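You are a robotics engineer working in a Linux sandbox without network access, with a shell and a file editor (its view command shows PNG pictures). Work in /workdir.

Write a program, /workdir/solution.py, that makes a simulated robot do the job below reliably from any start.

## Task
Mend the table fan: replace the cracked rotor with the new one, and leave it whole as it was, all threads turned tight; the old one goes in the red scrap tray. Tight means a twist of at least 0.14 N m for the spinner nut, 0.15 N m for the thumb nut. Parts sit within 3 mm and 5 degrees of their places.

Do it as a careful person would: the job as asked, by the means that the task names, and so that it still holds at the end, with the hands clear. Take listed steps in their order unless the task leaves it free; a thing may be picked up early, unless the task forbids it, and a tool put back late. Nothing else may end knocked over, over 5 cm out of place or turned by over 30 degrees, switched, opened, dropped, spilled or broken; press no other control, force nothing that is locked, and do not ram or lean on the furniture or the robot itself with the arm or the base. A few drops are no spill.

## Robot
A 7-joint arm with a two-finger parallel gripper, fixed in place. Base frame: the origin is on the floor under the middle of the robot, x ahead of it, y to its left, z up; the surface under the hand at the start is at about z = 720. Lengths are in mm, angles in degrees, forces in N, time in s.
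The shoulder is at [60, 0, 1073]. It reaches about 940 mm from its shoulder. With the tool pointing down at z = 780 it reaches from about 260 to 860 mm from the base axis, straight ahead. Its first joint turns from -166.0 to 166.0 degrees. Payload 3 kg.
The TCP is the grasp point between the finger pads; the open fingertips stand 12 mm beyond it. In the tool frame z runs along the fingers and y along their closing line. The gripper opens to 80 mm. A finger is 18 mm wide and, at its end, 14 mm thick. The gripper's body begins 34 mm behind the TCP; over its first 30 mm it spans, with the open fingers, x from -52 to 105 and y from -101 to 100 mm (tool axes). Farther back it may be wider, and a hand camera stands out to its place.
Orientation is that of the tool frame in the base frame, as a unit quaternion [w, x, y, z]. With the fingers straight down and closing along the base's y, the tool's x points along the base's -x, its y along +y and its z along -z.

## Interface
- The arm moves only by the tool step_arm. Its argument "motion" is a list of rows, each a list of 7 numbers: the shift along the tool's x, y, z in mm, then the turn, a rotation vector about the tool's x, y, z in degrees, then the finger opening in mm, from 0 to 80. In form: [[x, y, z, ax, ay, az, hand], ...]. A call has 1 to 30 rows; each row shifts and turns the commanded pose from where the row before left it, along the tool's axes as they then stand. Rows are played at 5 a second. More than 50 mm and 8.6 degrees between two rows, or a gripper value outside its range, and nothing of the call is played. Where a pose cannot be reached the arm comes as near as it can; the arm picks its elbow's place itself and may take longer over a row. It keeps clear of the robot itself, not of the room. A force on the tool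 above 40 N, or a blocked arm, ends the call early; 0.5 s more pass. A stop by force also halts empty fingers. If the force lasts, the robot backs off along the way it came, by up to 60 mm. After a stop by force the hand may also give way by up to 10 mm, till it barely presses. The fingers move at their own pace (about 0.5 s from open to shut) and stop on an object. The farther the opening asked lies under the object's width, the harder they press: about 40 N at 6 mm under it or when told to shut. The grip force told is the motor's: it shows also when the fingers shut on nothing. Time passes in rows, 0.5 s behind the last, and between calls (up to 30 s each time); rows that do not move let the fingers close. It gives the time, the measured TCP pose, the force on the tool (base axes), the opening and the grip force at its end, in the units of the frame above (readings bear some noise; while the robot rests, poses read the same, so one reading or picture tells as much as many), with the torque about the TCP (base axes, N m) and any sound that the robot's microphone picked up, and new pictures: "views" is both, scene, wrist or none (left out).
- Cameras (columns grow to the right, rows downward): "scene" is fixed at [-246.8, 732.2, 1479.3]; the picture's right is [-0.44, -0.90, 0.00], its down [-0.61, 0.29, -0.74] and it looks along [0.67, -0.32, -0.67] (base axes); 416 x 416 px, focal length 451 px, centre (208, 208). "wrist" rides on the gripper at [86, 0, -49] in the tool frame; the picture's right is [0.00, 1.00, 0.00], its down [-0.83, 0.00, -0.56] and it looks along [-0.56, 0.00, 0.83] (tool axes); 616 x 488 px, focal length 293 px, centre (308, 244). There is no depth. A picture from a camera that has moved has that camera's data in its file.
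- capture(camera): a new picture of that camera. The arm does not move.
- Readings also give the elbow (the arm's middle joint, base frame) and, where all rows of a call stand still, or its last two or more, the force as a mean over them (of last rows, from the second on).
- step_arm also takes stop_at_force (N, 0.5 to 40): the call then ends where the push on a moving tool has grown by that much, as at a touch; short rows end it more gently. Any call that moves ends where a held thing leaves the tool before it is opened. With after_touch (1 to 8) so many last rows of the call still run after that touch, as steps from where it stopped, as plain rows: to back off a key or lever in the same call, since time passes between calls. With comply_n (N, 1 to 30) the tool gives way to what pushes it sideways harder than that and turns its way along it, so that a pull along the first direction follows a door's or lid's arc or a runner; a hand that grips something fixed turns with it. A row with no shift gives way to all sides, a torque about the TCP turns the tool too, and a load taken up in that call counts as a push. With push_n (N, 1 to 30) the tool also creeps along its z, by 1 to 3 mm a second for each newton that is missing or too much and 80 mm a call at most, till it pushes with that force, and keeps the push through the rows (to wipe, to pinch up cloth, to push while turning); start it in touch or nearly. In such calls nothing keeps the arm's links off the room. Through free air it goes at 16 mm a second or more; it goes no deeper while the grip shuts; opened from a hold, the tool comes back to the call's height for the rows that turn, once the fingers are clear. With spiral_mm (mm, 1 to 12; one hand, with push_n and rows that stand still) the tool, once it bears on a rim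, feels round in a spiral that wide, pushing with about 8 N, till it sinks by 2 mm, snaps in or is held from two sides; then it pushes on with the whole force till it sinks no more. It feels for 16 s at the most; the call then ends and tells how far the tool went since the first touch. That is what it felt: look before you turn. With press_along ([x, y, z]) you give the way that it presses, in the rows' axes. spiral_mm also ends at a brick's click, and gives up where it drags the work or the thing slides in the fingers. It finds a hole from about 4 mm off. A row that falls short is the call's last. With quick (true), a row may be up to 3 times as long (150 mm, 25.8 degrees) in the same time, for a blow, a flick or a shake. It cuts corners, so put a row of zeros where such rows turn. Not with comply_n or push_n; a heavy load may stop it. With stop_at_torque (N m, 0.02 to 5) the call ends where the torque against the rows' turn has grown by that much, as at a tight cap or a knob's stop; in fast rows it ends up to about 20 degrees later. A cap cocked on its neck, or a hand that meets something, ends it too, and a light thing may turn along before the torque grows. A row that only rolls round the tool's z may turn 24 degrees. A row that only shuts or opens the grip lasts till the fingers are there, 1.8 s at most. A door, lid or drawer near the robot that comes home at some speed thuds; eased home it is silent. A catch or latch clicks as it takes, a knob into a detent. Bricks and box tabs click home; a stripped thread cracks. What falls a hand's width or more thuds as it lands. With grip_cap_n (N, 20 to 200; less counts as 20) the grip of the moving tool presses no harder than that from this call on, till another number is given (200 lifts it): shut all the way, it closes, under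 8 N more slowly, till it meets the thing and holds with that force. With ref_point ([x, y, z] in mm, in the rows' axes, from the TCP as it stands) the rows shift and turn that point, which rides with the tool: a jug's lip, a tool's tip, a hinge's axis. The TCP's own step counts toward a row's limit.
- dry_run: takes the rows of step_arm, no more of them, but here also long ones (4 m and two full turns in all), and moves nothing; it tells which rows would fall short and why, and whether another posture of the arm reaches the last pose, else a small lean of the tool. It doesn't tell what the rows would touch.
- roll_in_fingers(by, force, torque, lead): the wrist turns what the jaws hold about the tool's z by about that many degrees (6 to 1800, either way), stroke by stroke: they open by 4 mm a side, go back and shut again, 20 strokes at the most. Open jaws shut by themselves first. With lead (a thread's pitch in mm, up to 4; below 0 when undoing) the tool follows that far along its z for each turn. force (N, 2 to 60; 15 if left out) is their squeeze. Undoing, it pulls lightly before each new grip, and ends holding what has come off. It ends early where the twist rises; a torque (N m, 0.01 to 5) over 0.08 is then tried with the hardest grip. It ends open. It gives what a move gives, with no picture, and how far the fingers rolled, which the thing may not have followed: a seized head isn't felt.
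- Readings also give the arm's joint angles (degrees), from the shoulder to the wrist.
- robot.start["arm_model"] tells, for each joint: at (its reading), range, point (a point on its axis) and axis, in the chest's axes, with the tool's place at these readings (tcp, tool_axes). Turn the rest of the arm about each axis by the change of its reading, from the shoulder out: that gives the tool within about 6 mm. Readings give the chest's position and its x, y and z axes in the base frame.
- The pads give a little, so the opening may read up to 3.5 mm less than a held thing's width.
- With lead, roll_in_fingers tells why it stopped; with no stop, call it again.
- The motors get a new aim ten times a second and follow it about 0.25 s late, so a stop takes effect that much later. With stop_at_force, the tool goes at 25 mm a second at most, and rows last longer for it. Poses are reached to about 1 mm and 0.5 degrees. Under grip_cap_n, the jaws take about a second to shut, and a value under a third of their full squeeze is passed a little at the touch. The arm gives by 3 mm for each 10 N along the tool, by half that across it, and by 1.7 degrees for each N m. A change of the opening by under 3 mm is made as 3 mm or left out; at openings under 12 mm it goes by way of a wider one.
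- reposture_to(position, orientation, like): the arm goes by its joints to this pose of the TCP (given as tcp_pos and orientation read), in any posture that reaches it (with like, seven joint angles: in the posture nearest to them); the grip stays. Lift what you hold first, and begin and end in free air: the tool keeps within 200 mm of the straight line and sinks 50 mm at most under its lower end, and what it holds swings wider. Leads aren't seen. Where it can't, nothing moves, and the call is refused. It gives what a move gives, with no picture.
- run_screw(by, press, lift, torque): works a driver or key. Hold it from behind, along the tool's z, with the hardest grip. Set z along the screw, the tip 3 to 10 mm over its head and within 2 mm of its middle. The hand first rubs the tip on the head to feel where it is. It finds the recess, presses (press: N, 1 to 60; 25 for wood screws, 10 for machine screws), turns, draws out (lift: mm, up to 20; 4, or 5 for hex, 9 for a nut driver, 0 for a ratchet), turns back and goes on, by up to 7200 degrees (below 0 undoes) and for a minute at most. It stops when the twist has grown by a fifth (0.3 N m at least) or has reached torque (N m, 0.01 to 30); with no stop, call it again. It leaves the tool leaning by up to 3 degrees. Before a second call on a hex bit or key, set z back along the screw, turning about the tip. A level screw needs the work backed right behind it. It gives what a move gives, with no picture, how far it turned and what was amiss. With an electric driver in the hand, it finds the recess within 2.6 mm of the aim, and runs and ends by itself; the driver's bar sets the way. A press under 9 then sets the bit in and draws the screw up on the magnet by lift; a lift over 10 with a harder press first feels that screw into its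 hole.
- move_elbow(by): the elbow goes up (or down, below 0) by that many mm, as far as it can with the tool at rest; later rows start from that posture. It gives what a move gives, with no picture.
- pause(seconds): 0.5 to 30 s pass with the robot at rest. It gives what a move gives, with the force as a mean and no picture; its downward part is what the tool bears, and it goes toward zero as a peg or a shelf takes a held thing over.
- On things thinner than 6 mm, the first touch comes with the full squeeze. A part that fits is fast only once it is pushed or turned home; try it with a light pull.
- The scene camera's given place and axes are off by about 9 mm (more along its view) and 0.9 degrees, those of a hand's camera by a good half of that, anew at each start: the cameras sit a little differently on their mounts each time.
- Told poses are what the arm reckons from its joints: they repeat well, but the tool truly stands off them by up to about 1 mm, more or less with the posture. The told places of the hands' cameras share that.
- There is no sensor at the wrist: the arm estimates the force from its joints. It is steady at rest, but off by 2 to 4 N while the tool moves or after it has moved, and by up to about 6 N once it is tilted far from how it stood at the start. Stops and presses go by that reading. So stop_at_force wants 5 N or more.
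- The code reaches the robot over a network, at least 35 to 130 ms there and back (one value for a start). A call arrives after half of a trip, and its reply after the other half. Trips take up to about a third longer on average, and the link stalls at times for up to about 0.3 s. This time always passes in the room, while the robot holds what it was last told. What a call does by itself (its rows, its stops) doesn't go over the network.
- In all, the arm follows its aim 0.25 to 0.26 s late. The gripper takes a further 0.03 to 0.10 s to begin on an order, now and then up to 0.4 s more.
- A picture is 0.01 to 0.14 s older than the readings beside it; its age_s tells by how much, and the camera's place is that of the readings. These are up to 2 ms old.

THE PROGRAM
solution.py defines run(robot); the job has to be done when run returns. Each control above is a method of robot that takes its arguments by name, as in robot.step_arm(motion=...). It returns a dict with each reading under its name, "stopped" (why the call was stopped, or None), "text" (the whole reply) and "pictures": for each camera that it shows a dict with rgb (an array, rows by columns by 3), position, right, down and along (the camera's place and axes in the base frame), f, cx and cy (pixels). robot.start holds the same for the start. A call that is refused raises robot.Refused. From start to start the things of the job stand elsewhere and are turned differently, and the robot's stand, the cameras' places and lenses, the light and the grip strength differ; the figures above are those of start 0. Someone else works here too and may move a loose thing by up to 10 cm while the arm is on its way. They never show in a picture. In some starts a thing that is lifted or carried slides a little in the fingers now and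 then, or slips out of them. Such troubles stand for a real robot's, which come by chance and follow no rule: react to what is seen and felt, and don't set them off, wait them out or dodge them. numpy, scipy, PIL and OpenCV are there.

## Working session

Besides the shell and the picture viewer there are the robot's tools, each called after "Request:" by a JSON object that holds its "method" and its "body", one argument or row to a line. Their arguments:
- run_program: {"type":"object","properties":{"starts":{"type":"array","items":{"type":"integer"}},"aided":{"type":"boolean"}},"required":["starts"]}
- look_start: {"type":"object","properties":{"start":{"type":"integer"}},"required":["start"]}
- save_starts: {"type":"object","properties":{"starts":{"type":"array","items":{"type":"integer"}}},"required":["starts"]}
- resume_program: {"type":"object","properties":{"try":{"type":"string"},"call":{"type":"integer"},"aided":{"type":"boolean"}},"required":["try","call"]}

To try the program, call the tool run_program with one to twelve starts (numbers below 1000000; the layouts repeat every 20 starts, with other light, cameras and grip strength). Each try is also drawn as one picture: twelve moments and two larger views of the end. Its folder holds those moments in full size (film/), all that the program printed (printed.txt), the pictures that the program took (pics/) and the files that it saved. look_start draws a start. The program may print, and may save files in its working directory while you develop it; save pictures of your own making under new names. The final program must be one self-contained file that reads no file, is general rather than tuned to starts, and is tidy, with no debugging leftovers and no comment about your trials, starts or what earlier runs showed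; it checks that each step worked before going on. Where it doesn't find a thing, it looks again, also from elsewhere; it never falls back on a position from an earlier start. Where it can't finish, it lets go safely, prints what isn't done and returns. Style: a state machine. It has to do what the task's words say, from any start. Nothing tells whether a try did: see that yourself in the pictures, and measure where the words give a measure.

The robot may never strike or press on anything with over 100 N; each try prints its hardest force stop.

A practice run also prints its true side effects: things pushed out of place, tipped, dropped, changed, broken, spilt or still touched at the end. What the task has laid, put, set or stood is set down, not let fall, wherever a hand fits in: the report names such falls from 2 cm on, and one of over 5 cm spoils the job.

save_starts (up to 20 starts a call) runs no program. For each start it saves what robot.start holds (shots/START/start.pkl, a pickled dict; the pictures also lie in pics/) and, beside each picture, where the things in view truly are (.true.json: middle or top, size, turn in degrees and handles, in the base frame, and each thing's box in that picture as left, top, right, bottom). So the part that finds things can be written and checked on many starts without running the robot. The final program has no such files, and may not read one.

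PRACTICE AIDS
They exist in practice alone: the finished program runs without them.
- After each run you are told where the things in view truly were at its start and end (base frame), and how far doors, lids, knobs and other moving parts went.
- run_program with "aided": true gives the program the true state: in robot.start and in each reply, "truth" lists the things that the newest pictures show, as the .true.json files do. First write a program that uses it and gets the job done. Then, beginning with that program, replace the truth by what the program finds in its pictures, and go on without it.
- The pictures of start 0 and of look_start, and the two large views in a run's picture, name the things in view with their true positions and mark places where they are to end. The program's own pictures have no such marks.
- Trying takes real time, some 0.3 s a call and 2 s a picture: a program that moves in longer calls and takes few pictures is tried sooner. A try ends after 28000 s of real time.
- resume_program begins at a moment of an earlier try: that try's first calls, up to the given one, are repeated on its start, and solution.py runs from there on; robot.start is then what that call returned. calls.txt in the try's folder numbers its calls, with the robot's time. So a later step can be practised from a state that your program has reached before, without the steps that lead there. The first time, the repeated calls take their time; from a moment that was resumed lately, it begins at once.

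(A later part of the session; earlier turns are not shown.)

```bash
cd /workdir; cat src/a_base.py
```

```text
"""Mend the table fan: swap its cracked rotor for the new one and close it up tight.

All parts are found with the wrist camera, by fitting their known outlines to the
edges in a picture. A pose is (x, y, z, tilt about x, tilt about y, yaw) in mm and
degrees. A part's origin is the middle of its underside; the fan's is the middle of
its housing's rim, with x toward a stud; the hand's is the TCP, with z up along the
fingers and x the way the camera looks.
"""
from contextlib import suppress
from dataclasses import dataclass
from enum import Enum, auto
from typing import Callable, Optional

import cv2
import numpy as np
from scipy.ndimage import map_coordinates
from scipy.optimize import least_squares
from scipy.spatial.transform import Rotation

# The robot.
SHOULDER = np.array([60.0, 0.0])
TABLE_Z = 720.0         # as told; measured when the camera is calibrated
EASY_REACH = 770.0      # from the shoulder's axis, with the fingers upright at the table
FINGER_TIP = 9.9        # where the pads are seen to end beyond the TCP

# The fan.
RIM_HEIGHT = 135.0      # housing's rim over the table
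FAN_RADIUS = 130.0      # over its lugs and pivots
FAN_TOP = 40.0          # grille's knob over the rim
STUD_CIRCLE = 114.0
NUT_SEAT = 4.5          # over the rim
TRAY_FLOOR = 4.0
TRAY_SIDE = 222.0

UP = np.array([0.0, 0.0, 1.0])
ORIGIN = np.zeros(6)
FLIP = np.diag([-1.0, 1.0, -1.0])   # between the hand's axes and the tool's


class Trouble(Exception):
    """A step cannot be finished."""


class Slipped(Trouble):
    """The part has left the fingers."""


# --------------------------------------------------------------------- poses

def unit(v):
    return v / np.maximum(np.linalg.norm(v, axis=-1, keepdims=True), 1e-9)


def radial(degrees):
    a = np.radians(degrees)
    return np.stack([np.cos(a), np.sin(a), np.zeros_like(a)], -1)


def wrap(angle, period=360.0):
    return (angle + period / 2) % period - period / 2


def nearest(angle, to, period):
    return to + wrap(angle - to, period)


def heading(v):
    return np.degrees(np.arctan2(v[1], v[0]))


def bearing(place):
    return heading(place[:2] - SHOULDER)


def apart(a, b):
    return np.linalg.norm(np.asarray(a)[..., :2] - np.asarray(b)[..., :2], axis=-1)


def upright(place, z, yaw=0.0):
    return np.array([place[0], place[1], z, 0.0, 0.0, yaw])


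def raised(pose, dz):
    return pose + [0, 0, dz, 0, 0, 0]


def tilt_of(pose):
    return np.hypot(pose[3], pose[4])


def turn(yaw):
    c, s = np.cos(np.radians(yaw)), np.sin(np.radians(yaw))
    return np.array([[c, -s, 0], [s, c, 0], [0, 0, 1]])


def axes_of(pose):
    return cv2.Rodrigues(np.radians([pose[3], pose[4], 0.0]))[0] @ turn(pose[5])


def pose_of(origin, axes, near_yaw):
    yaw = heading([axes[0, 0] + axes[1, 1], axes[1, 0] - axes[0, 1]])
    tilt = Rotation.from_matrix(axes @ turn(-yaw)).as_rotvec(degrees=True)
    return np.r_[origin, tilt[:2], nearest(yaw, near_yaw, 360)]


def points_of(pose, points):
    return pose[:3] + np.asarray(points) @ axes_of(pose).T


def compose(a, b):
    return pose_of(points_of(a, b[:3]), axes_of(a) @ axes_of(b), a[5] + b[5])


def invert(pose):
    back = axes_of(pose).T
    return pose_of(-back @ pose[:3], back, -pose[5])


def relative(frame, pose):
    return compose(invert(frame), pose)


# ------------------------------------------------------------------ outlines
# An outline is a function of the eye's place in the part's axes. It gives a list
# of (points, tangents, cue): the cue falls from the left of a tangent to its right.

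CUES = {
    "white": (0.0, 0.3, 0.7),
    "light": (0.33, 0.34, 0.33),
    "dark": (-0.33, -0.34, -0.33),
    "black": (-1.2, -0.5, 0.0),
    "teal": (-1.0, 0.5, 0.5),
    "red": (0.7, -0.7, 0.0),
    "yellow": (0.1, 0.9, -0.8),
}


def arc(radius, z, angles, cue, centre=(0, 0, 0), way=1):
    out = radial(angles)
    points = centre + out * np.reshape(radius, (-1, 1)) + UP * np.reshape(z, (-1, 1))
    return points, way * np.cross(UP, out), cue


def line(a, b, count, cue, way=1):
    a, b = np.asarray(a, float), np.asarray(b, float)
    return np.linspace(a, b, count), np.tile(way * unit(b - a), (count, 1)), cue


def rod(eye, points, tangents, radius, cue):
    side = radius * unit(np.cross(tangents, eye - points))
    return np.r_[points + side, points - side], np.r_[tangents, -tangents], cue


def near_side(eye, radius):
    """Middle and half width, in degrees, of the side of an upright cylinder that the eye sees."""
    return heading(eye), np.degrees(np.arccos(min(1.0, radius / np.hypot(*eye[:2]))))


def flanks(eye, radius, low, high, cue):
    middle, half = near_side(eye, radius)
    feet = [(way, radius * radial(middle + way * half)) for way in (1, -1)]
    return [line(foot + UP * low, foot + UP * high, 6, cue, way) for way, foot in feet]


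def rim_angles(eye):
    """Angles round the rim between the studs, and where its outer wall faces the eye."""
    angles = np.arange(0.0, 360.0, 3.0)
    angles = angles[abs(wrap(angles, 120)) > 9]
    return angles, radial(angles) @ eye > 101


def grille_rim(eye):
    angles, wall = rim_angles(eye)
    return [arc(np.where(wall, 101.4, 101.8), np.where(wall, -0.7, 5.65), angles, "white")]


def grille_outline(eye):
    spokes = np.arange(24) * 15.0
    out = radial(spokes)
    steep = out[apart(out * 85, eye) < 1.1 * eye[2]]
    edges = grille_rim(eye) + [rod(eye, *arc(59.8, 19.55, spokes + 7.5, "")[:2], 1.24, "white")]
    for wires, radii, z70, slope in ((steep, (89, 85, 81), 21.95, -0.641),
                                     (out, (70, 66, 54, 48), 19.05, -0.055)):
        points = np.concatenate([wires * r + UP * (z70 + slope * (r - 70)) for r in radii])
        edges.append(rod(eye, points, np.tile(unit(wires + UP * slope), (len(radii), 1)), 1.28, "white"))
    return edges


def eyelet_outline(eye):
    edges = []
    for angle in (0.0, 120.0, 240.0):
        centre = STUD_CIRCLE * radial(angle)
        round_it = angle + np.linspace(-110, 110, 15)
        wall = radial(round_it) @ (eye - centre) > 11
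        edges.append(arc(11.0, np.where(wall, 0.0, 4.0), round_it, "white", centre))
    return edges


def housing_outline(eye):
    angles, wall = rim_angles(eye)
    edges = [arc(100.3, 0, angles[~wall], "teal"), arc(100.3, 0, angles[wall], "light"),
             arc(95.3, 0, np.arange(0.0, 360.0, 3.0), "light", way=-1)]
    return edges + lug_outline(eye)


def lug_outline(eye):
    edges = []
    for out in radial(np.array([0.0, 120.0, 240.0])):
        for way in (1, -1):
            side = way * np.cross(UP, out)
            inner, z = (109, -7.5) if eye @ side > 9 else (104, -2.0)
            ends = [out * r + side * 9.15 + UP * z for r in (inner, 115)]
            points, tangents, cue = line(*ends, 12, "teal", -way)
            edges.append((points + 1.4 * unit(np.cross(tangents, eye - points)), tangents, cue))
    return edges


def nut_outline(eye):
    middle, half = near_side(eye, 11.0)
    shoulders = np.r_[np.linspace(45, half, 4), np.linspace(-half, -45, 4)]
    return flanks(eye, 11.0, 5, 14, "dark") + [
        arc(11.0, 15.0, middle + np.linspace(half, 360 - half, 25), "dark"),
        arc(11.0, 4.3, middle + shoulders, "dark"),
        arc(8.5, 0.0, middle + np.linspace(-35, 35, 9), "dark"),
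        arc(3.05, 14.45, np.arange(0.0, 360.0, 20.0), "dark")]


def seated_nuts_outline(eye):
    seats = STUD_CIRCLE * radial(np.array([0.0, 120.0, 240.0])) + UP * NUT_SEAT
    return [(points + seat, tangents, cue) for seat in seats
            for points, tangents, cue in nut_outline(eye - seat)]


def stud_outline(eye):
    """The end of a stud, from its nut's seat."""
    middle, half = near_side(eye, 3.0)
    return flanks(eye, 3.0, 3.5, 6.0, "dark") + [arc(3.0, 6.5, middle + np.linspace(half, 360 - half, 15), "dark")]


def spinner_outline(eye):
    middle, half = near_side(eye, 15.4)
    return flanks(eye, 15.4, 1, 11, "black") + [
        arc(15.4, 0.25, middle + np.linspace(-half, half, 31), "black"),
        arc(15.1, 15.6, middle + np.linspace(135, 225, 15), "dark")]


def lying_outline(profile, bores, tilt):
    """Silhouette and bore of a turned part that rests with its top tipped toward -x.

    profile and bores are lists of (radius, height over the part's middle).
    """
    axes = axes_of([0, 0, 0, 0, -tilt, 0])
    angles = np.arange(0.0, 360.0, 15.0)
    radii = np.repeat(profile, len(angles), 0)[:, 0]
    skin = np.concatenate([arc(radius, z, angles, "")[0] for radius, z in profile]) @ axes.T
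    middle = -UP * skin[:, 2].min()

    def outline(eye):
        sights = skin + middle - eye
        hull = cv2.convexHull(np.float32(sights[:, :2] / sights[:, 2:]), returnPoints=False).ravel()
        edges = []
        for a, b in zip(hull, np.roll(hull, -1)):
            step = skin[b] - skin[a]
            count = int(np.linalg.norm(step) / 2.5) + 1
            if not 1 < abs(radii[a] - radii[b]) < 5:        # the hull bridges a shoulder
                edges += [(skin[a] + step * (k + 0.5) / count, unit(step)) for k in range(count)]
        for radius, z in bores:
            if np.sign(z) * unit(eye) @ axes[:, 2] > 0.35:
                points, tangents, _ = arc(radius, z, angles[::2], "", way=np.sign(z))
                edges += zip(points @ axes.T, tangents @ axes.T)
        points, tangents = np.transpose(edges, (1, 0, 2))
        return [(points + middle, tangents, "dark")]
    return outline


BLADE = np.array([[36.3, -22.6, 4.1], [59.2, -30.2, 4.0], [69.8, -27.3, 5.4],
                  [84.1, -10.8, 10.0], [87.2, 2.5, 13.2], [83.2, 16.0, 16.9],
                  [69.7, 27.5, 21.5], [62.2, 26.9, 22.9], [40.5, 13.5, 23.0]])

ROTOR_HULLS = [np.r_[BLADE * [1.05, 1.1, 1], [[12, -16, 2], [12, 16, 24]]] @ turn(72 * k).T for k in range(5)]
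ROTOR_HULLS.append(np.concatenate([23 * radial(np.arange(12) * 30.0) + UP * z for z in (0, 38)]))


def rotor_outline(cue):
    steps = np.diff(BLADE, axis=0)
    points = np.concatenate([BLADE[:-1] + share * steps for share in (0.25, 0.5, 0.75)])
    tangents = np.tile(unit(steps), (3, 1))
    points, tangents = (np.concatenate([v @ turn(72 * k).T for k in range(5)]) for v in (points, tangents))

    def outline(eye):
        at_hub_top = points + (eye - points) * ((34 - points[:, 2]) / (eye[2] - points[:, 2]))[:, None]
        seen = apart(at_hub_top, ORIGIN) > 24
        return [(points[seen], tangents[seen], cue), arc(4.25, 37.3, np.arange(0.0, 360.0, 15.0), "dark")]
    return outline


def tray_outline(eye):
    edges = []
    for out in radial(np.arange(4) * 90.0):
        wall = eye @ out > 108 + 0.07 * eye[2]
        middle = out * 108 + UP * 1.7 if wall else out * 110.5 + UP * 33.5
        side = 90 * np.cross(UP, out)
        edges.append(line(middle - side, middle + side, 20, "red"))
    return edges


def pad_outline(opening):
    def outline(_eye):
        edges = []
        for way in (1, -1):
            y = way * (opening / 2 + np.array([2.5, 7.5, 9.35]))
            edges.append(line((-9, y[0], -FINGER_TIP), (-9, y[1], -FINGER_TIP), 8, "dark", -way))
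            edges.append(line((-9, y[2], -7), (-9, y[2], 4), 8, "dark", -way))
        return edges
    return outline


# A blot is a rough top view for the first search: 1 where the cue is high, -1 where it is low.

def band(r, low, high):
    return ((r >= low) & (r < high)).astype(float)


def disc_blot(radius):
    return lambda r, _a: band(r, 0, radius) - band(r, radius + 8, radius + 14)


def grille_blot(r, _a):
    return band(r, 94, 102) - band(r, 84, 91) - band(r, 105, 111)


def housing_blot(r, _a):
    return band(r, 88, 99) - band(r, 102, 112)


def rotor_blot(r, a):
    off = abs(wrap(a, 72))
    return (band(r, 0, 20) + band(r, 40, 80) * (band(off, 0, 16) - band(off, 29, 37))
            - band(r, 93, 101) / 2)


def tray_blot(r, a):
    depth = r * np.cos(np.radians(wrap(a, 90)))
    return band(depth, 90, 108) - band(depth, 115, 133)


@dataclass(frozen=True)
class Look:
    """What a thing looks like."""
    outline: Callable
    blot: Callable
    cue: str
    level: float        # height of the blot over the thing's origin
    size: float         # half width of the blot
    period: float = 0   # the turn that repeats the blot; 0 for a round one
    lying: Optional[dict] = None    # a small part's outline for each tilt at which it can come to rest


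NUT_SHAPE = [(8.5, -7.5), (11.0, -3.2), (11.0, 7.5)], [(3.05, 7.2), (3.05, -7.2)]
SPINNER_SHAPE = [(15.7, -9.4), (15.1, 5.8), (8.0, 9.4)], [(4.3, -9.4)]
NUT_LOOK = Look(nut_outline, disc_blot(10), "dark", 8, 26,
                lying={tilt: lying_outline(*NUT_SHAPE, tilt) for tilt in (0, 60, 90, 180)})
SPINNER_LOOK = Look(spinner_outline, disc_blot(15), "dark", 9, 30,
                    lying={tilt: lying_outline(*SPINNER_SHAPE, tilt) for tilt in (0, 88, 180)})
GRILLE_LOOK = Look(grille_outline, grille_blot, "white", 4, 112)
HOUSING_LOOK = Look(housing_outline, housing_blot, "teal", 0, 112)
NEW_ROTOR_LOOK = Look(rotor_outline("white"), rotor_blot, "white", 14, 102, 72)
OLD_ROTOR_LOOK = Look(rotor_outline("yellow"), rotor_blot, "yellow", 14, 102, 72)
TRAY_LOOK = Look(tray_outline, tray_blot, "red", 28, 170, 90)


# -------------------------------------------------------------------- vision

FAN_HULL = np.concatenate([102 * radial(np.arange(24) * 15.0) + UP * z for z in (5, -RIM_HEIGHT)])
FINGER_HULL = np.array([[-10, -1, -11], [-10, 16, -11], [10, -1, -11], [10, -1, 9],
                        [-10, -1, 9], [10, 24, 34], [-11, 44, 34], [-11, 18, 8]], float)
PALM_HULL = np.array([[x, y, 34] for x in (-22, 52) for y in (-100, 100)], float)
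SLANTS = [15 * ring * radial(angle)[:2] for ring in range(5) for angle in np.linspace(0, 360, 6 * ring or 1, False)]


class View:
    """A wrist picture, with the hand's pose and the camera's corrected place."""

    def __init__(self, picture, hand, opening, mount):
        self.hand, self.opening = hand, opening
        self.image = cv2.GaussianBlur(picture["rgb"].astype(np.float32), (0, 0), 0.7)
        self.focal = picture["f"]
        self.centre = np.array([picture["cx"], picture["cy"]]) - 0.5
        self.told_eye = np.array(picture["position"], float)
        self.told_axes = np.array([picture["right"], picture["down"], picture["along"]], float).T
        self.cues = {}
        self.remount(mount)
        self.mask_fingers()

    def remount(self, mount):
        self.eye = self.told_eye + self.told_axes @ mount[:3]
        self.axes = self.told_axes @ cv2.Rodrigues(np.radians(mount[3:]))[0]

    def mask_fingers(self):
        self.clear = np.zeros(self.image.shape[:2], np.uint8)
        self.clear[3:-3, 3:-3] = 1
        self.mask(self.hand, PALM_HULL)
        for way in (1, -1):
            self.mask(self.hand, (FINGER_HULL + [0, self.opening / 2, 0]) * [1, way, 1])

    def mask(self, pose, hull):
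        """Leave out what lies behind a convex body."""
        corners = np.round(self.project(points_of(pose, hull))).astype(np.int32)
        cv2.fillConvexPoly(self.clear, cv2.convexHull(corners), 0)

    def project(self, points):
        p = (points - self.eye) @ self.axes
        return p[..., :2] / np.maximum(p[..., 2:], 1e-3) * self.focal + self.centre

    def shows(self, pixels):
        index = np.clip(np.round(pixels), 0, np.array(self.clear.shape[::-1]) - 1).astype(int)
        return self.clear[index[..., 1], index[..., 0]] > 0

    def cue(self, name):
        if name not in self.cues:
            self.cues[name] = self.image @ np.array(CUES[name], np.float32)
        return self.cues[name]

    def from_above(self, xs, ys, z, frame=ORIGIN):
        """Log colours on a grid that is level in the frame (rows along y), and where they are seen."""
        x, y = np.meshgrid(xs, ys)
        grid = points_of(frame, np.dstack([x, y, np.full_like(x, z)]))
        pixels = np.clip(self.project(grid), -9, 9999).astype(np.float32)
        colours = cv2.remap(self.image, pixels[..., 0], pixels[..., 1], cv2.INTER_LINEAR)
        return np.log(colours + 8), self.shows(pixels)


class Edges:
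    """The picture's edges next to an outline, sought up to reach pixels to each side."""

    def __init__(self, view, outline, pose, reach, behind_fingers=False):
        self.view, self.scale = view, max(reach / 4, 0.5)
        axes = axes_of(pose)
        steps = np.arange(-reach - 1, reach + 1.01, 0.5)
        found = []
        for points, tangents, cue in outline((view.eye - pose[:3]) @ axes):
            world = pose[:3] + points @ axes.T
            at = view.project(world)
            along = unit(view.project(world + 0.1 * tangents @ axes.T) - at)
            seen = view.shows(at) | behind_fingers
            at, across = at[seen], np.c_[-along[:, 1], along[:, 0]][seen]
            probes = at[:, None] + across[:, None] * steps[:, None]
            values = map_coordinates(view.cue(cue), [probes[..., 1], probes[..., 0]], order=1, mode="nearest")
            fall = values[:, :-2] - values[:, 2:]
            before, here, after = fall[:, :-2], fall[:, 1:-1], fall[:, 2:]
            peak = (here >= before) & (here > after) & (view.shows(probes[:, 2:-2]) | behind_fingers)
            merit = peak * np.sqrt(np.maximum(here, 0)) * (1 - 0.4 * (steps[2:-2] / reach) ** 2)
            best = np.arange(len(at)), merit.argmax(1)
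            bend = np.minimum(before[best] - 2 * here[best] + after[best], -1e-6)
            shift = steps[2:-2][best[1]] + np.clip(0.25 * (before[best] - after[best]) / bend, -0.5, 0.5)
            weight = (merit[best] > 0) * np.clip((here[best] - 2) / 8, 0, 1)
            found.append((points[seen], at + across * shift[:, None], across, weight))
        self.points, self.pixels, self.across, self.weight = (np.concatenate(c) for c in zip(*found))

    def misses(self, pose):
        return ((self.view.project(points_of(pose, self.points)) - self.pixels) * self.across).sum(1)

    def costs(self, pose):
        """Robust residuals. Neighbouring points err alike, so all count as a dozen."""
        miss = self.misses(pose) / self.scale
        return np.sign(miss) * np.sqrt(self.weight * np.log1p(miss ** 2) * 12 / max(len(miss), 12))

    def support(self, pose):
        """The share of the outline in view that lies on an edge."""
        return np.sum((self.weight > 0.3) & (abs(self.misses(pose)) < 1.5)) / max(len(self.weight), 20)


def support(view, outline, pose):
    return Edges(view, outline, pose, 2).support(pose)


def evidence(view, outline, pose):
    """Grows with how much of an outline is in view, and more with how well that lies on edges."""
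    edges = Edges(view, outline, pose, 2)
    return edges.support(pose) ** 3 * len(edges.weight)


def fit(view, outline, guess, spread, frame=ORIGIN, reaches=(8, 4, 2)):
    """Pose (in frame) that lays the outline on the picture's edges, and its support.

    spread tells how far each number may be off the guess; 0 holds it. For a
    thing that stood still, view may be a list of views.
    """
    views, spread = view if isinstance(view, list) else [view], np.array(spread, float)
    free = spread > 0
    pose = guess.copy()

    def costs(values):
        pose[free] = values
        placed = compose(frame, pose)
        return np.concatenate([edges.costs(placed) for edges in sights] + [(values - guess[free]) / spread[free]])

    for reach in reaches:
        sights = [Edges(each, outline, compose(frame, pose), reach) for each in views]
        pose[free] = least_squares(costs, pose[free], max_nfev=12).x
    return pose, np.mean([edges.support(compose(frame, pose)) for edges in sights])


def best(fits):
    return max(fits, key=lambda pose_and_support: pose_and_support[1])


def attitude(views, look, place):
    """How a small part lies at a place: its pose, the support, and its tilt."""
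    fits = [(*fit(views, outline, upright(place, place[2], yaw), (4, 4, 0.4, 0, 0, 30 if tilt % 180 else 0)), tilt)
            for tilt, outline in look.lying.items() for yaw in range(0, 360, 45 if tilt % 180 else 360)]
    return max(fits, key=lambda f: sum(evidence(view, look.lying[f[2]], f[0]) for view in views))


def blot_cue(colours, name):
    red, green, blue = np.moveaxis(colours, -1, 0)
    return {"white": lambda: colours.min(-1), "dark": lambda: -colours.max(-1),
            "teal": lambda: green - red, "red": lambda: red - green,
            "yellow": lambda: 2 * green - red / 2 - blue}[name]()


def peaks(view, look, frame, span, coarse=1):
    """Rough poses and their scores, best first, for a thing level in a frame within span of its origin."""
    step = coarse * (2.0 if look.size < 150 else 4.0)
    inner, outer = int(look.size / step), int((span + look.size) / step)
    offsets = np.arange(-outer, outer + 1) * step
    colours, seen = view.from_above(offsets, offsets, look.level, frame)
    if not seen.any():
        return []
    values, seen = (blot_cue(colours, look.cue) * seen).astype(np.float32), seen.astype(np.float32)
    x, y = np.meshgrid(*[np.arange(-inner, inner + 1) * step] * 2)
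    yaws = np.arange(0.0, look.period or 1, coarse * 6.0)
    scores = []
    for yaw in yaws:
        blot = look.blot(np.hypot(x, y), heading([x, y]) - yaw)
        means, cover = [], 1.0
        for side in (np.maximum(blot, 0), np.maximum(-blot, 0)):
            side = (side / side.sum()).astype(np.float32)
            share = cv2.matchTemplate(seen, side, cv2.TM_CCORR)
            means.append(cv2.matchTemplate(values, side, cv2.TM_CCORR) / np.maximum(share, 1e-3))
            cover = np.minimum(cover, share)
        scores.append((means[0] - means[1]) * np.clip(2.5 * cover - 0.5, 0, 1))
    score, best_yaw = np.max(scores, 0), yaws[np.argmax(scores, 0)]
    found = []
    for _ in range(8 if look.lying else 4):
        row, col = np.unravel_index(score.argmax(), score.shape)
        if score[row, col] < 0.08:
            break
        pose = upright(offsets[[col + inner, row + inner]], 0, best_yaw[row, col])
        found.append((compose(frame, pose), score[row, col]))
        cv2.circle(score, (int(col), int(row)), 8, 0, -1)
    return found


def scan(view, look, near, z, span):
    """Rough poses, best first, for a thing standing at height z within span of a place."""
    return [pose for pose, _ in peaks(view, look, upright(near, z), span)]


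def scan_askew(view, look, near, z, span):
    """The same for a wide part that may lie at a slant and on other things, the fan included."""
    found = [(pose, score) for rise in range(-45, 200, 15) for slant in SLANTS
             for pose, score in peaks(view, look, np.r_[near[:2], z + rise, slant, 0], span, coarse=2)[:2]
             if 0.7 * look.size * np.sin(np.radians(tilt_of(pose))) - 13 < pose[2] - z < RIM_HEIGHT + 30]
    return [pose for pose, _ in sorted(found, key=lambda f: -f[1])[:12]]


def right_colour(view, look, pose):
    """The two rotors have one shape; only the cracked one is yellow."""
    offsets = np.arange(-look.size, look.size, 4.0)
    colours, seen = view.from_above(offsets, offsets, look.level, pose)
    x, y = np.meshgrid(offsets, offsets)
    colours = colours[seen & (look.blot(np.hypot(x, y), heading([x, y])) > 0)]
    return len(colours) > 0 and (np.median(colours[:, 1] - colours[:, 2]) > 0.32) == (look.cue == "yellow")


def best_turn(view, outline, pose, turns):
    poses = [pose + [0, 0, 0, 0, 0, angle] for angle in turns]
    return max(poses, key=lambda p: support(view, outline, p))


def refine(view, look, rough, loose=1.0, studs=eyelet_outline):
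    """Exact pose from a rough one. loose widens the play in height and tilt."""
    if look.lying:
        return attitude([view], look, rough)[:2]
    spread = (10, 10, 0.7 * loose, 0.25 * loose, 0.25 * loose, 4 if look.period else 0)
    if look is GRILLE_LOOK:
        rough, _ = fit(view, grille_rim, rough, spread, reaches=(14, 8, 4))
        rough = best_turn(view, grille_outline, rough, np.arange(0, 15, 1.0))
        pose, share = fit(view, grille_outline, rough, spread[:5] + (2,), reaches=(4, 3, 2))
        return best_turn(view, studs, pose, np.arange(0, 120, 15)), share
    if look is HOUSING_LOOK:
        rough, _ = fit(view, housing_outline, rough, spread, reaches=(12, 6))
        rough = best_turn(view, lug_outline, rough, np.arange(0, 120, 1.0))
        spread = spread[:5] + (2,)
    return fit(view, look.outline, rough, spread, reaches=(12, 6, 3, 2))


def find(view, look, near, z, span, least=0.6, **options):
    """Poses of the things of this look that rest at height z, best first."""
    fits = [refine(view, look, rough, **options) for rough in scan(view, look, near, z, span)]
    return [pose for pose, share in sorted(fits, key=lambda f: -f[1]) if share > least]


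def calibrate(views, grilles):
    """The camera's offset on its mount and the fan's pose, from the grille's fitted poses."""
    marks = 100 * radial(np.arange(4) * 90.0)
    sights = [(points_of(pose, marks) - view.eye) @ view.axes for view, pose in zip(views, grilles)]
    pads = []

    def costs(values):
        mount, fan = values[:6], values[6:]
        parts = [mount / [5, 5, 5, 1, 1, 1], fan[3:5] / 0.15, [(fan[2] - TABLE_Z - RIM_HEIGHT) / 2]]
        for view, sight in zip(views, sights):
            view.remount(mount)
            parts.append((view.eye + sight @ view.axes.T - points_of(fan, marks)).ravel() / 0.35)
        return np.concatenate(parts + [0.6 * edges.costs(edges.view.hand) for edges in pads])

    values = least_squares(costs, np.r_[ORIGIN, grilles[0]]).x
    for reach in (8, 3) if len(views) > 2 else ():
        costs(values)
        pads = [Edges(view, pad_outline(view.opening), view.hand, reach, True) for view in views]
        values = least_squares(costs, values).x
    error = 0.35 * np.std(costs(values)[9:9 + marks.size * len(views)])
    for view in views:
        view.mask_fingers()
    return values[:6], values[6:], error
```

```bash
cd /workdir; cat src/b_arm.py src/c_table.py
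```

```text
# ----------------------------------------------------------------------- arm

def mid_roll(place):
    """The hand's yaw over a place when the wrist is in the middle of its travel."""
    return bearing(place) + 45.0


def leaning(pose):
    """The pose, leant back toward the robot where it is too far to be reached upright."""
    lean = max(0.0, (apart(pose, SHOULDER) - EASY_REACH - 15) / 3.6)
    return pose + np.r_[0, 0, 0, lean * np.cross(radial(bearing(pose)), UP)[:2], 0]


def still(opening):
    return [[0, 0, 0, 0, 0, 0, opening]]


def roll(angle, opening, sink=0.0, step=24.0):
    """Rows that roll the hand, clockwise from above for a positive angle."""
    count = int(np.ceil(abs(angle) / step))
    return [[0, 0, sink / count, 0, 0, angle / count, opening]] * count


class Arm:
    """The robot, moved by poses of its hand."""

    def __init__(self, robot):
        self.robot = robot
        self.mount = ORIGIN
        self.opening = 80.0
        self.carried_width = None
        self.read(robot.start)

    def read(self, reply):
        w, x, y, z = reply["orientation"]
        place = np.array(reply["tcp_pos"], float)
        axes = Rotation.from_quat([x, y, z, w]).as_matrix() @ FLIP
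        self.pose = pose_of(place, axes, bearing(place) - reply["joint angles"][6])
        self.width, self.stopped = reply["gripper_width"], reply["stopped"]
        self.twist = reply["wrist_torque"][2]
        if self.carried_width and abs(self.width - self.carried_width) > 5:
            self.carried_width = None
            raise Slipped("the part has slipped out of the fingers")

    def play(self, rows, **options):
        """Play rows; tells whether all of them ran."""
        rows = np.array(rows, float).tolist()
        self.opening = rows[-1][6]
        for first in range(0, len(rows), 30):
            self.reply = self.robot.step_arm(motion=rows[first:first + 30], **options)
            self.read(self.reply)
            if self.stopped:
                return False
        return True

    def look(self):
        self.play(still(self.opening), views="wrist")
        return View(self.reply["pictures"]["wrist"], self.pose, self.width, self.mount)

    def grip(self, opening):
        self.carried_width = None
        if not self.play(still(opening)):
            self.play(still(opening))

    def move(self, target, step=45.0, **options):
        way = target - self.pose
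        count = int(np.ceil(max(np.linalg.norm(way[:3]) / step, np.linalg.norm(way[3:]) / 8, 1)))
        poses = np.linspace(self.pose, target, count + 1)
        rows = []
        for here, there in zip(poses, poses[1:]):
            tool = axes_of(here) @ FLIP
            swing = Rotation.from_matrix(tool.T @ axes_of(there) @ FLIP).as_rotvec(degrees=True)
            rows.append(np.r_[(there - here)[:3] @ tool, swing, self.opening])
        return self.play(rows, **options)

    def go(self, target):
        """Move through free air."""
        if not self.move(target):
            self.play(still(self.opening))
            raise Trouble(f"the arm did not get there ({self.stopped})")

    def feel(self, target, step=2.0, force=6.0):
        """Move slowly, till a touch; tells whether the way was free."""
        return self.move(target, step, stop_at_force=force)

    def rise(self, z):
        if self.pose[2] < z - 3:
            self.go(raised(self.pose, z - self.pose[2]))

    def travel(self, target, z):
        """Up to the height z, across, and down to the target."""
        z = max(z, target[2])
        if apart(target, self.pose) > 15 or abs(target[5] - self.pose[5]) > 10:
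            self.rise(z)
            self.go(raised(target, z - target[2]))
        if np.linalg.norm(target - self.pose) > 2:
            self.go(target)


# --------------------------------------------------------------------- table

CELL = 5.0
GRID = np.arange(-900.0, 901.0, CELL)
CELLS = np.dstack(np.meshgrid(GRID, GRID)) + SHOULDER
HAND_PRINT = np.array([[x, y, 0] for x in (-52, 0, 52) for y in (-101, -50, 0, 50, 101)]
                      + [[-105, y, 0] for y in (-50, 0, 50)], float)
FINGER_PRINT = np.array([[x, y, 0] for x in (-10, 10) for y in (-45, 45)], float)
LEAN_PRINT = np.array([[x, y, 0] for x in range(-150, 301, 75) for y in (-100, 0, 100)], float)


def distance_to(mask):
    return CELL * cv2.distanceTransform((~mask).astype(np.uint8), cv2.DIST_L2, 5)


def without_specks(mask, size):
    return cv2.morphologyEx(mask.astype(np.uint8), cv2.MORPH_OPEN, np.ones((size, size), np.uint8)) > 0


def to_tray(tray):
    inside = abs((CELLS - tray[:2]) @ turn(tray[5])[:2, :2])
    return np.linalg.norm(np.maximum(inside - TRAY_SIDE / 2, 0), axis=-1)


def bare_table(views, fan):
    """Cells that some view shows from above as smooth and coloured like the table round the fan."""
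    z = fan[2] - RIM_HEIGHT
    shades, smooth = [], []
    for view in views:
        colours, seen = view.from_above(*(SHOULDER[:, None] + GRID), z)
        shades.append(colours @ np.array([[1, -1, 0], [0, 1, -1], [0.03, 0.04, 0.03]]).T)
        rough = cv2.morphologyEx(colours.mean(-1), cv2.MORPH_GRADIENT, np.ones((3, 3), np.uint8))
        smooth.append(seen & (rough < 0.1) & (apart(CELLS, view.eye) < 1.4 * (view.eye[2] - z)))
    shades, smooth = np.array(shades), np.array(smooth)
    round_fan = abs(apart(CELLS, fan) - 165) < 25
    like = np.linalg.norm(shades - np.median(shades[smooth & round_fan], 0), axis=-1) < 0.12
    bare = np.any([without_specks(patch, 3) for patch in like & smooth], 0)
    _, labels = cv2.connectedComponents(without_specks(bare, 5).astype(np.uint8), connectivity=4)
    return (labels > 0) & (np.bincount(labels.ravel())[labels] > 400)


def least_under(distances, pose, points):
    cells = (points_of(pose, points)[:, :2] - CELLS[0, 0]) / CELL
    return map_coordinates(distances, cells.T[::-1], order=1, mode="nearest").min()


class Table:
    """A map of the table's top, as distances to its edge and to the things on it."""

    def __init__(self, views, fan, tray, rotor):
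        bare = bare_table(views, fan)
        top = np.zeros(bare.shape, np.uint8)
        cv2.fillConvexPoly(top, cv2.convexHull(cv2.findNonZero(bare.astype(np.uint8))), 1)
        known = (apart(CELLS, fan) < FAN_RADIUS + 40) | (apart(CELLS, rotor) < 120) | (to_tray(tray) < 45)
        self.to_edge = distance_to(top == 0)
        self.to_unknown = distance_to(without_specks((self.to_edge > 20) & ~bare & ~known, 7))
        self.mark(fan, tray, [])

    def mark(self, fan, tray, discs):
        """Note where the known things stand now. What is unknown counts as tall."""
        self.fan = fan
        self.to_fan = apart(CELLS, fan) - FAN_RADIUS
        self.to_tall = np.minimum(self.to_unknown, self.to_fan)
        to_discs = [apart(CELLS, place) - radius for place, radius in discs]
        self.to_any = np.min([self.to_tall, to_tray(tray), *to_discs], 0)
        self.to_taken = np.min([self.to_edge - 5, self.to_unknown, self.to_fan + 20, *to_discs], 0)

    def vacant(self, place):
        """Whether a place is on the table or in the tray, and nothing else is known to be there."""
        return least_under(self.to_taken, place, [ORIGIN[:3]]) > 0

    def spot(self, radius, seat, to_lean=False):
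        """A place near the fan and the robot, with room for a part of this radius and the hand.

        The way there from the part's seat should cross the fan as little as it can.
        A hand that is to lean there needs more room for the arm, and reaches less far.
        """
        arm_room, farthest = (300, EASY_REACH - 30) if to_lean else (150, EASY_REACH + 10)
        way, inward = unit(CELLS - seat[:2]), (self.fan - seat)[:2]
        over_fan = way @ inward + np.sqrt((way @ inward) ** 2 - inward @ inward + FAN_RADIUS ** 2)
        reach = apart(CELLS, SHOULDER)
        room = np.min([self.to_tall - 85, self.to_any - max(radius, 40), self.to_edge - 35 - radius / 5,
                       farthest - reach, reach - 320], 0)
        if room.max() < -10:
            raise Trouble("there is no room on the table")
        merit = (40 * np.minimum(room, 12) + 10 * np.minimum(room, 30) + 3 * np.minimum(self.to_tall, arm_room)
                 - self.to_fan - reach / 2 - 2 * over_fan)
        return CELLS[np.unravel_index(merit.argmax(), merit.shape)]

    def gap(self, place, yaw, low_print=FINGER_PRINT, tall_print=HAND_PRINT):
        """How far, at this pose of the hand, tall_print keeps off tall things and low_print off all."""
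        hand = upright(place, 0, yaw)
        return min(least_under(self.to_tall, hand, tall_print), least_under(self.to_any, hand, low_print))

    def room_round(self, hand):
        """How far the hand's body, at any pose, keeps off the fan, the unknown and what lies low."""
        body = HAND_PRINT + 34 * UP
        points = points_of(hand, body)
        over_rim = points[:, 2] - self.fan[2]
        return min(np.maximum(apart(points, self.fan) - FAN_RADIUS, over_rim - 12).min(),
                   over_rim.min() + RIM_HEIGHT - 40, least_under(self.to_unknown, hand, body))

    def hand_yaw(self, place, liked, low_print=FINGER_PRINT):
        """A yaw near the liked one at which the hand has room."""
        middle = mid_roll(place)
        return max([np.clip(liked, middle - 120, middle + 120), *(middle + np.arange(-120, 121, 10))],
                   key=lambda yaw: min(self.gap(place, yaw, low_print), 25) - abs(yaw - liked) / 20)

    def roomier_yaw(self, place, yaw, tall_print=HAND_PRINT):
        """This yaw or the opposite one, as far as the wrist can roll."""
        middle = mid_roll(place)
        yaws = [each for each in nearest(yaw, middle, 180) + np.array([0, -180, 180]) if abs(each - middle) < 150]
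        return max(yaws, key=lambda each: self.gap(place, each, tall_print=tall_print))

    def lookouts(self, place):
        """Places from which the whole table is seen, beginning with this one."""
        grid = ((self.to_edge > 30) & (apart(CELLS, SHOULDER) < EASY_REACH + 80))[::30, ::30]
        return [place[:2]] + sorted(CELLS[::30, ::30][grid], key=lambda cell: apart(cell, place))
```

```bash
cd /workdir; sed -n 1,440p src/d_job.py
```

```text
# ----------------------------------------------------------------------- job

class Place(Enum):
    FAN = auto()        # in its seat; tight, if it has a thread
    THREAD = auto()     # somewhere along its thread
    LOOSE = auto()      # on the fan, free to be lifted
    HAND = auto()
    TABLE = auto()
    ASTRAY = auto()     # on the table, but perhaps toppled or too near the fan
    ASKEW = auto()      # a wide part that lies at a slant or on other things
    TRAY = auto()
    UNKNOWN = auto()


class State(Enum):
    SURVEY = auto()
    CHOOSE = auto()
    UNSCREW = auto()
    PICK_UP = auto()
    SET_DOWN = auto()
    PUT_ON = auto()
    SCREW_ON = auto()
    TIGHTEN = auto()
    BACK_OFF = auto()
    FIND_FAN = auto()
    FIND_TRAY = auto()
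    SEARCH = auto()
    RESCUE = auto()
    INSPECT = auto()
    GIVE_UP = auto()
    DONE = auto()


@dataclass(frozen=True)
class Thread:
    pitch: float
    travel: float       # from the seat up to where the part rests free
    stroke: float       # the widest roll that the fingers have room for
    strokes: int        # between two looks
    grip: float         # the TCP's height over the seat that such a roll needs
    tight: float        # N m

    @property
    def lead(self):
        """The way along the thread in one stroke."""
        return self.pitch * self.stroke / 360


@dataclass(eq=False)
class Part:
    name: str
    look: Look
    seat: np.ndarray    # its pose on the fan
    entry: float        # height over the seat where it is clear of its stud or shaft
    radius: float
    width: float        # between the fingers
    grip: float         # the TCP's height over its underside
    thread: Optional[Thread] = None
    place: Place = Place.FAN
    pose: Optional[np.ndarray] = None
    hand_yaw: float = 45.0
    rescues: int = 0


NUT_THREAD = Thread(pitch=1.0, travel=6.0, stroke=96, strokes=3, grip=22.5, tight=0.15)
SPINNER_THREAD = Thread(pitch=1.25, travel=7.4, stroke=240, strokes=1, grip=17.0, tight=0.14)
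EYELET_PRINT = 125 * radial(np.array([-5, 5, 115, 125, 235, 245.0]))
CALIBRATION_VIEWS = ((0, 0, 145, -110), (20, 60, 120, -40), (20, -60, 120, 30), (0, 0, 85, 120), (70, 50, 70, 40))
SLIDES = [raised(ORIGIN, -slide) for slide in (0, 5)]      # how a part may shift in the fingers
SWINGS = [np.array([0, 0, 0, 0, swing, 0.0]) for swing in range(-24, 25, 6)]
CLEARANCE = 15.0        # over the tallest thing below, for fast moves
SEARCH_HEIGHT = 300.0   # over the table; clear of all that stands on it
LEANS = (-28, 46)       # how far the hand can lean back and forward with its fingertips at the table
TIGHTENING_TWIST = 0.3  # N m
MOST_SETBACKS = 6       # for one errand


class Job:
    """A state machine that works through the errands (part, where it is to go)."""

    def __init__(self, robot):
        self.arm = Arm(robot)
        self.nuts = [Part("thumb nut", NUT_LOOK, upright(STUD_CIRCLE * radial(angle), NUT_SEAT, angle),
                          9, 11, 21, 16, NUT_THREAD) for angle in (120.0, 240.0, 0.0)]
        self.grille = Part("grille", GRILLE_LOOK, ORIGIN, 13, 115, 42, 38)
        self.spinner = Part("spinner nut", SPINNER_LOOK, raised(ORIGIN, -9), 11, 16, 31, 17, SPINNER_THREAD)
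        self.old_rotor = Part("cracked rotor", OLD_ROTOR_LOOK, raised(ORIGIN, -47), 49, 88, 42, 38)
        self.new_rotor = Part("new rotor", NEW_ROTOR_LOOK, raised(ORIGIN, -47), 49, 88, 42, 38, place=Place.TABLE)
        self.parts = [*self.nuts, self.grille, self.spinner, self.old_rotor, self.new_rotor]
        self.errands = ([(part, Place.TABLE) for part in (*self.nuts, self.grille, self.spinner)]
                        + [(self.old_rotor, Place.TRAY)]
                        + [(part, Place.FAN) for part in (self.new_rotor, self.spinner, self.grille, *self.nuts)])
        self.fan = self.tray = self.table = self.held = None
        self.rim_z = TABLE_Z + RIM_HEIGHT
        self.blocked = []
        self.fan_lost = self.tray_lost = False
        self.errands_left = len(self.errands)
        self.setbacks = 0
        self.trouble = None

    def run(self):
        state = State.SURVEY
        while state is not State.DONE:
            try:
                state = getattr(self, state.name.lower())()
            except (Trouble, self.arm.robot.Refused) as trouble:
                print(f"Setback: {trouble}.")
                self.setbacks, self.trouble = self.setbacks + 1, trouble
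                if isinstance(trouble, Slipped):
                    self.part.place, self.part.pose = Place.UNKNOWN, compose(self.arm.pose, self.held)
                state = State.BACK_OFF if self.setbacks <= MOST_SETBACKS else State.GIVE_UP

    # ------------------------------------------------------------- geometry

    @property
    def part(self):
        return self.errands[0][0]

    @property
    def table_z(self):
        return self.rim_z - RIM_HEIGHT

    @property
    def cruise_z(self):
        """The TCP's height at which the fingers and what they hold clear the fan."""
        below = -self.held[2] + 4 if self.arm.carried_width else 14
        return self.rim_z + FAN_TOP + CLEARANCE + below

    def seat(self, part, rise=0.0):
        pose = compose(self.fan, part.seat)
        return upright(pose, pose[2] + rise, pose[5])

    def yaw_on_fan(self, part):
        """The hand's yaw at a part's seat. At a nut the fingers close along the rim."""
        seat = self.seat(part)
        if part in self.nuts:
            return nearest(seat[5], mid_roll(seat), 180)
        if part is self.grille:
            return nearest(seat[5] - (self.held[5] if part.place is Place.HAND else 60), mid_roll(seat), 120)
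        return mid_roll(seat)

    def hand_for(self, goal, yaw):
        """The hand's pose, at this yaw, that brings the held part to the goal."""
        return compose(np.r_[goal[:5], yaw + self.held[5]], invert(self.held))

    def mark_table(self, apart_from):
        discs = [(part.pose, part.radius) for part in self.parts
                 if part.place in (Place.TABLE, Place.ASTRAY) and part is not apart_from]
        self.table.mark(self.fan, self.tray, discs + self.blocked)
        return discs + self.blocked

    # --------------------------------------------------------------- looking

    def look_out(self, direction):
        """A wide view of the table."""
        self.arm.travel(upright(SHOULDER + 420 * radial(direction)[:2], TABLE_Z + 430, direction), 0)
        return self.arm.look()

    def look_down_on(self, place, z):
        """A view of a place from the robot's side of it."""
        reach = np.clip(apart(place, SHOULDER) - 30, 340, EASY_REACH - 60)
        over = SHOULDER + reach * radial(bearing(place))[:2]
        self.arm.travel(upright(over, z, bearing(place)), self.cruise_z)
        return self.look()

    def look(self):
        """A view in which the held part's place in the fingers is measured anew."""
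        view = self.arm.look()
        if not self.arm.carried_width:
            return view
        part = self.part
        spread = (0.4, 0.2, 4, 0, 0, 0) if part.thread else (3, 1, 4, 3, 3, 5)
        for slips in (SLIDES,) if part.thread else (SLIDES, SWINGS):
            guesses = [compose(slip, self.held) for slip in slips]
            pose, share = best(fit(view, part.look.outline, g, spread, view.hand, (16, 8, 4, 2)) for g in guesses)
            if share > 0.5:
                self.held = pose
                break
        for hull in ROTOR_HULLS if part.look.period else ():
            view.mask(compose(view.hand, self.held), hull)
        return view

    def follow_fan(self):
        """A view in which the fan's pose is measured anew. An open fan shows its yaw only from well above."""
        if self.grille.place in (Place.LOOSE, Place.UNKNOWN):
            return self.look()
        closed, veiled = self.grille.place is Place.FAN, self.grille.place is Place.HAND
        above = self.arm.pose[2] > self.rim_z + FAN_TOP + CLEARANCE
        spread = (3, 3, 0.7, 0.25, 0.25, 2 if closed or (above and not veiled) else 0)
        for _ in range(3):
            view = self.look()
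            pose, share = fit(view, grille_outline if closed else housing_outline,
                              upright(self.fan, self.rim_z, self.fan[5]), spread)
            if share > (0.33 if veiled else 0.5):
                self.fan = pose
                return view
        self.fan_lost = True
        raise Trouble("the fan is not seen where it was")

    def follow(self, part):
        """A view in which a part is measured that stands near where it was."""
        spread = (4, 4, 0.4, 0, 0, 0 if part.thread else 3)
        for _ in range(2):
            view = self.look()
            pose, share = fit(view, part.look.outline, part.pose, spread, reaches=(12, 6, 3, 2))
            if share > 0.5:
                part.pose = pose
                return view
        part.place = Place.UNKNOWN
        raise Trouble(f"the {part.name} is not seen where it was")

    def rise_on_thread(self, part):
        """How far a threaded part stands over its seat. A nut's shift along the rim is a turn of the fan."""
        for _ in range(2):
            view, seat = self.follow_fan(), self.seat(part)
            if part is self.spinner:
                seat[5] = view.hand[5]
            pose, share = best(fit(view, part.look.outline, raised(ORIGIN, rise), (0.25, 2, 4, 0, 0, 0), seat)
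                               for rise in (0, 3, 6))
            if share > 0.45:
                if part in self.nuts:
                    self.fan[5] += np.degrees(pose[1] / STUD_CIRCLE)
                return pose[2]
            self.arm.rise(self.cruise_z)
        part.place, part.pose = Place.UNKNOWN, self.seat(part)
        raise Trouble(f"the {part.name} is not seen on its thread")

    def find_stud(self, nut, view):
        """Move a nut's seat to its stud, on which the grille has some play."""
        seat = np.r_[self.seat(nut)[:5], view.hand[5]]
        pose, share = fit(view, stud_outline, ORIGIN, (1.5, 1.5, 0, 0, 0, 0), seat, (5, 3, 2))
        if share > 0.6:
            nut.seat[:2] = relative(self.fan, compose(seat, 0.6 * pose))[:2]

    def seek(self, look, near, z, span):
        """The pose of a thing near a place, looking from two heights."""
        for height in (60, 180):
            found = find(self.look_down_on(near, self.cruise_z + height), look, near, z, span)
            if found:
                return found[0]
        raise Trouble("a thing is not seen anywhere near its place")

    # ---------------------------------------------------------------- threads

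    def hover(self, part, yaw, opening):
        """Bring the open fingers over a part on the fan."""
        self.arm.rise(self.cruise_z)
        self.arm.opening = opening
        self.arm.travel(upright(self.seat(part), self.cruise_z, yaw), self.cruise_z)
        view = self.follow_fan()
        self.arm.travel(upright(self.seat(part), self.cruise_z, yaw), self.cruise_z)
        return view

    def straddle(self, part, height, turned):
        """Put the open fingers to either side of a threaded part.

        A small offset is left as it is: each grip draws the loose fan to the
        fingers' middle, and chasing it would walk the fan across the table.
        """
        yaw = self.yaw_on_fan(part) + turned
        if apart(self.arm.pose, self.seat(part)) > 5 or self.arm.pose[2] > self.seat(part, 45)[2]:
            self.hover(part, yaw, part.width + 8)
        target = upright(self.seat(part), self.seat(part, height)[2], yaw)
        for _ in range(2):
            off = target - self.arm.pose
            if np.hypot(*off[:2]) < 1.5:
                off[:2] = 0
            if np.linalg.norm(off[:3]) < 1.2 and abs(off[5]) < 4:
                break
            if not self.arm.feel(self.arm.pose + off, 5, 10):
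                raise Trouble(f"the fingers met something beside the {part.name}")

    def spin(self, part, way, rise):
        """A few light, quick strokes: on for way 1, off for -1. Tells whether they ran freely."""
        thread, shut, wide = part.thread, part.width - 6, part.width + 8
        angle = way * thread.stroke
        if part.place is not Place.HAND:
            self.straddle(part, max(thread.grip + rise / 3, part.grip + rise), angle / 2)
        self.arm.carried_width, part.place = None, Place.THREAD
        stroke = still(shut) + roll(angle, shut, way * thread.lead) + still(wide) + roll(-angle, wide)
        free = self.arm.play(stroke * thread.strokes, **({"stop_at_torque": 0.25} if way > 0 else {}))
        if not free:
            self.arm.grip(wide)
        return free

    def wrench(self, part, way):
        """One short, slow stroke with a deep, hard grip.

        Gives the twist at its end, which is what the wrist's reading loses as the
        fingers open. A stop lets the twist go, so a short roll takes it up again.
        """
        self.straddle(part, part.grip + 2, way * 22)
        self.close_on(part)
        part.place = Place.THREAD
        limit = TIGHTENING_TWIST if way > 0 else 2 * TIGHTENING_TWIST
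        self.arm.play(roll(way * 40, 0, step=4), stop_at_torque=limit)
        if "torque" in (self.arm.stopped or ""):
            self.arm.play(roll(way * 9, 0, step=3))
        loaded = self.arm.twist
        self.arm.grip(part.width + 8)
        twist = way * (loaded - self.arm.twist)
        self.straddle(part, part.thread.grip, 0)
        return twist

    # ------------------------------------------------------------ stray parts

    def stooped(self, place, yaw, lean):
        """The hand's pose with its fingertips at the table, leaning about their closing line."""
        return np.r_[place[:2], self.table_z + 17, lean * radial(yaw + 90)[:2], yaw]

    def ease_to(self, *poses):
        for pose in poses:
            self.arm.feel(pose, 5, 12)
            if np.linalg.norm(self.arm.pose - pose) > 5:
                raise Trouble("the hand has no room to lean")

    def stoop(self, pose):
        """Come down to a low pose along the fingers."""
        behind = compose(pose, raised(ORIGIN, 110))
        if least_under(self.table.to_unknown, pose, HAND_PRINT) <= 0:
            raise Trouble("the hand has no room to stoop")
        self.arm.travel(upright(behind, self.cruise_z, pose[5]), self.cruise_z)
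        self.ease_to(behind, compose(pose, raised(ORIGIN, 6)))
        self.arm.feel(pose, 1.5)

    def straighten(self):
        self.arm.feel(compose(self.arm.pose, raised(ORIGIN, 110)), 5, 12)
        self.arm.go(upright(self.arm.pose, self.cruise_z, self.arm.pose[5]))

    def close_on(self, part, play=3.5):
        self.arm.grip(0)
        if abs(self.arm.width - part.width) > play:
            raise Trouble(f"the fingers did not close on the {part.name}")

    def examine(self, part):
        """Measure a stray part from close by, from two sides; gives its tilt."""
        views = []
        for rolled in (-45, 45):
            yaw = self.table.hand_yaw(part.pose, mid_roll(part.pose) + rolled)
            self.arm.travel(upright(part.pose, self.table_z + 65, yaw), self.cruise_z)
            views.append(self.look())
        pose, share, tilt = attitude(views, part.look, upright(part.pose, self.table_z))
        if share < 0.7:
            part.place = Place.UNKNOWN
            raise Trouble(f"the {part.name} is not seen where it was")
        part.pose = pose
        return tilt

    def tip_up(self, part, leans):
        """Take the part between the fingertips at one lean, and set it down at the other."""
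        yaw = self.arm.pose[5]
        place = self.arm.pose[:3] + 4 * np.sign(leans[0]) * radial(yaw)
        first, last = (self.stooped(place, yaw, lean) for lean in leans)
        self.ease_to(first)
        self.close_on(part)
        self.ease_to(raised(first, 14), raised(last, 14))
        self.arm.feel(raised(last, -1), 1.5)
        self.arm.grip(part.width + 12)

    # ----------------------------------------------------------------- states

    def survey(self):
        """Find the fan, calibrate the camera on it, and map the table."""
        first = bearing(self.arm.pose)
        way = 1 if first < 45 else -1
        for offset in (0, 40, -40, 80, -80):
            direction = first + way * offset
            fan = self.closed_fan_in(self.look_out(direction), SHOULDER + 580 * radial(direction)[:2], 280)
            if fan is not None:
                break
        else:
            raise Trouble("the fan is not in sight")
        views = self.calibrate_on(fan)
        self.arm.rise(self.rim_z + 145)
        wide = []
        for offsets in ((32, 0, -32), (-60, -16, 16, 60)):
            wide += [self.look_out(bearing(self.fan) + offset) for offset in offsets]
            self.tray, self.new_rotor.pose = (self.clearest(wide, look) for look in (TRAY_LOOK, NEW_ROTOR_LOOK))
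            if self.tray is not None and self.new_rotor.pose is not None:
                break
        else:
            raise Trouble("the tray or the new rotor is not in sight")
        self.table = Table(views + wide, self.fan, self.tray, self.new_rotor.pose)
        self.setbacks = 0
        return State.CHOOSE

    def closed_fan_in(self, view, near, span):
        """The closed fan's pose, or None. To a camera off its place the fan seems higher or lower."""
        for off in (0, 7, -7, 14, -14, 21, -21):
            found = find(view, GRILLE_LOOK, near, self.rim_z + off, span, loose=8, studs=seated_nuts_outline)
            if found:
                return found[0]
        return None

    def calibrate_on(self, fan):
        views, grilles = [], []
        for ahead, aside, height, rolled in CALIBRATION_VIEWS:
            yaw = mid_roll(fan) + rolled
            self.arm.go(upright(fan[:3] + turn(yaw) @ [ahead, aside, 0], self.rim_z + height, yaw))
            view = self.arm.look()
            seen = self.closed_fan_in(view, fan, 40)
            if seen is None:
                continue
            seen[5] = nearest(seen[5], fan[5] if views else bearing(fan), 15 if len(views) > 1 else 120)
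            views.append(view)
            self.arm.mount, fan, error = calibrate(views, grilles + [seen])
            grilles = [fit(v, grille_outline, fan, (10, 10, 6, 2, 2, 2), reaches=(4, 2))[0] for v in views]
        if len(views) < 4 or error > 0.6 or support(views[0], seated_nuts_outline, fan) < 0.4:
            self.arm.mount = ORIGIN
            raise Trouble("the views of the fan do not agree")
        self.fan, self.rim_z = fan, fan[2]
        return views

    def clearest(self, views, look):
        """The pose of a thing on the table, from the view that shows most of it, or None."""
        found = [(view, pose) for view in views for pose in find(view, look, self.fan, self.table_z, 480, 0.7)]
        return max(found, key=lambda f: evidence(f[0], look.outline, f[1]))[1] if found else None

    def choose(self):
        """The next step, from where the errand's part is now."""
        if self.table is None:
            return State.SURVEY
        if self.errands and self.errands[0][1] is (Place.TABLE if self.part.place is Place.ASTRAY else self.part.place):
            self.errands.pop(0)
        if len(self.errands) < self.errands_left:
            self.errands_left, self.setbacks = len(self.errands), 0
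        if self.fan_lost or self.tray_lost:
            if not self.arm.carried_width or self.part.thread:
                return State.FIND_FAN if self.fan_lost else State.FIND_TRAY
            if self.errands[0][1] is not Place.TABLE:       # a wide part in the hand blocks the view
                self.errands.insert(0, (self.part, Place.TABLE))
        if not self.errands:
            return State.INSPECT
        part, goal = self.errands[0]
        if part.place is Place.UNKNOWN:
            return State.SEARCH
        if part.place is Place.ASTRAY:
            return State.RESCUE
```

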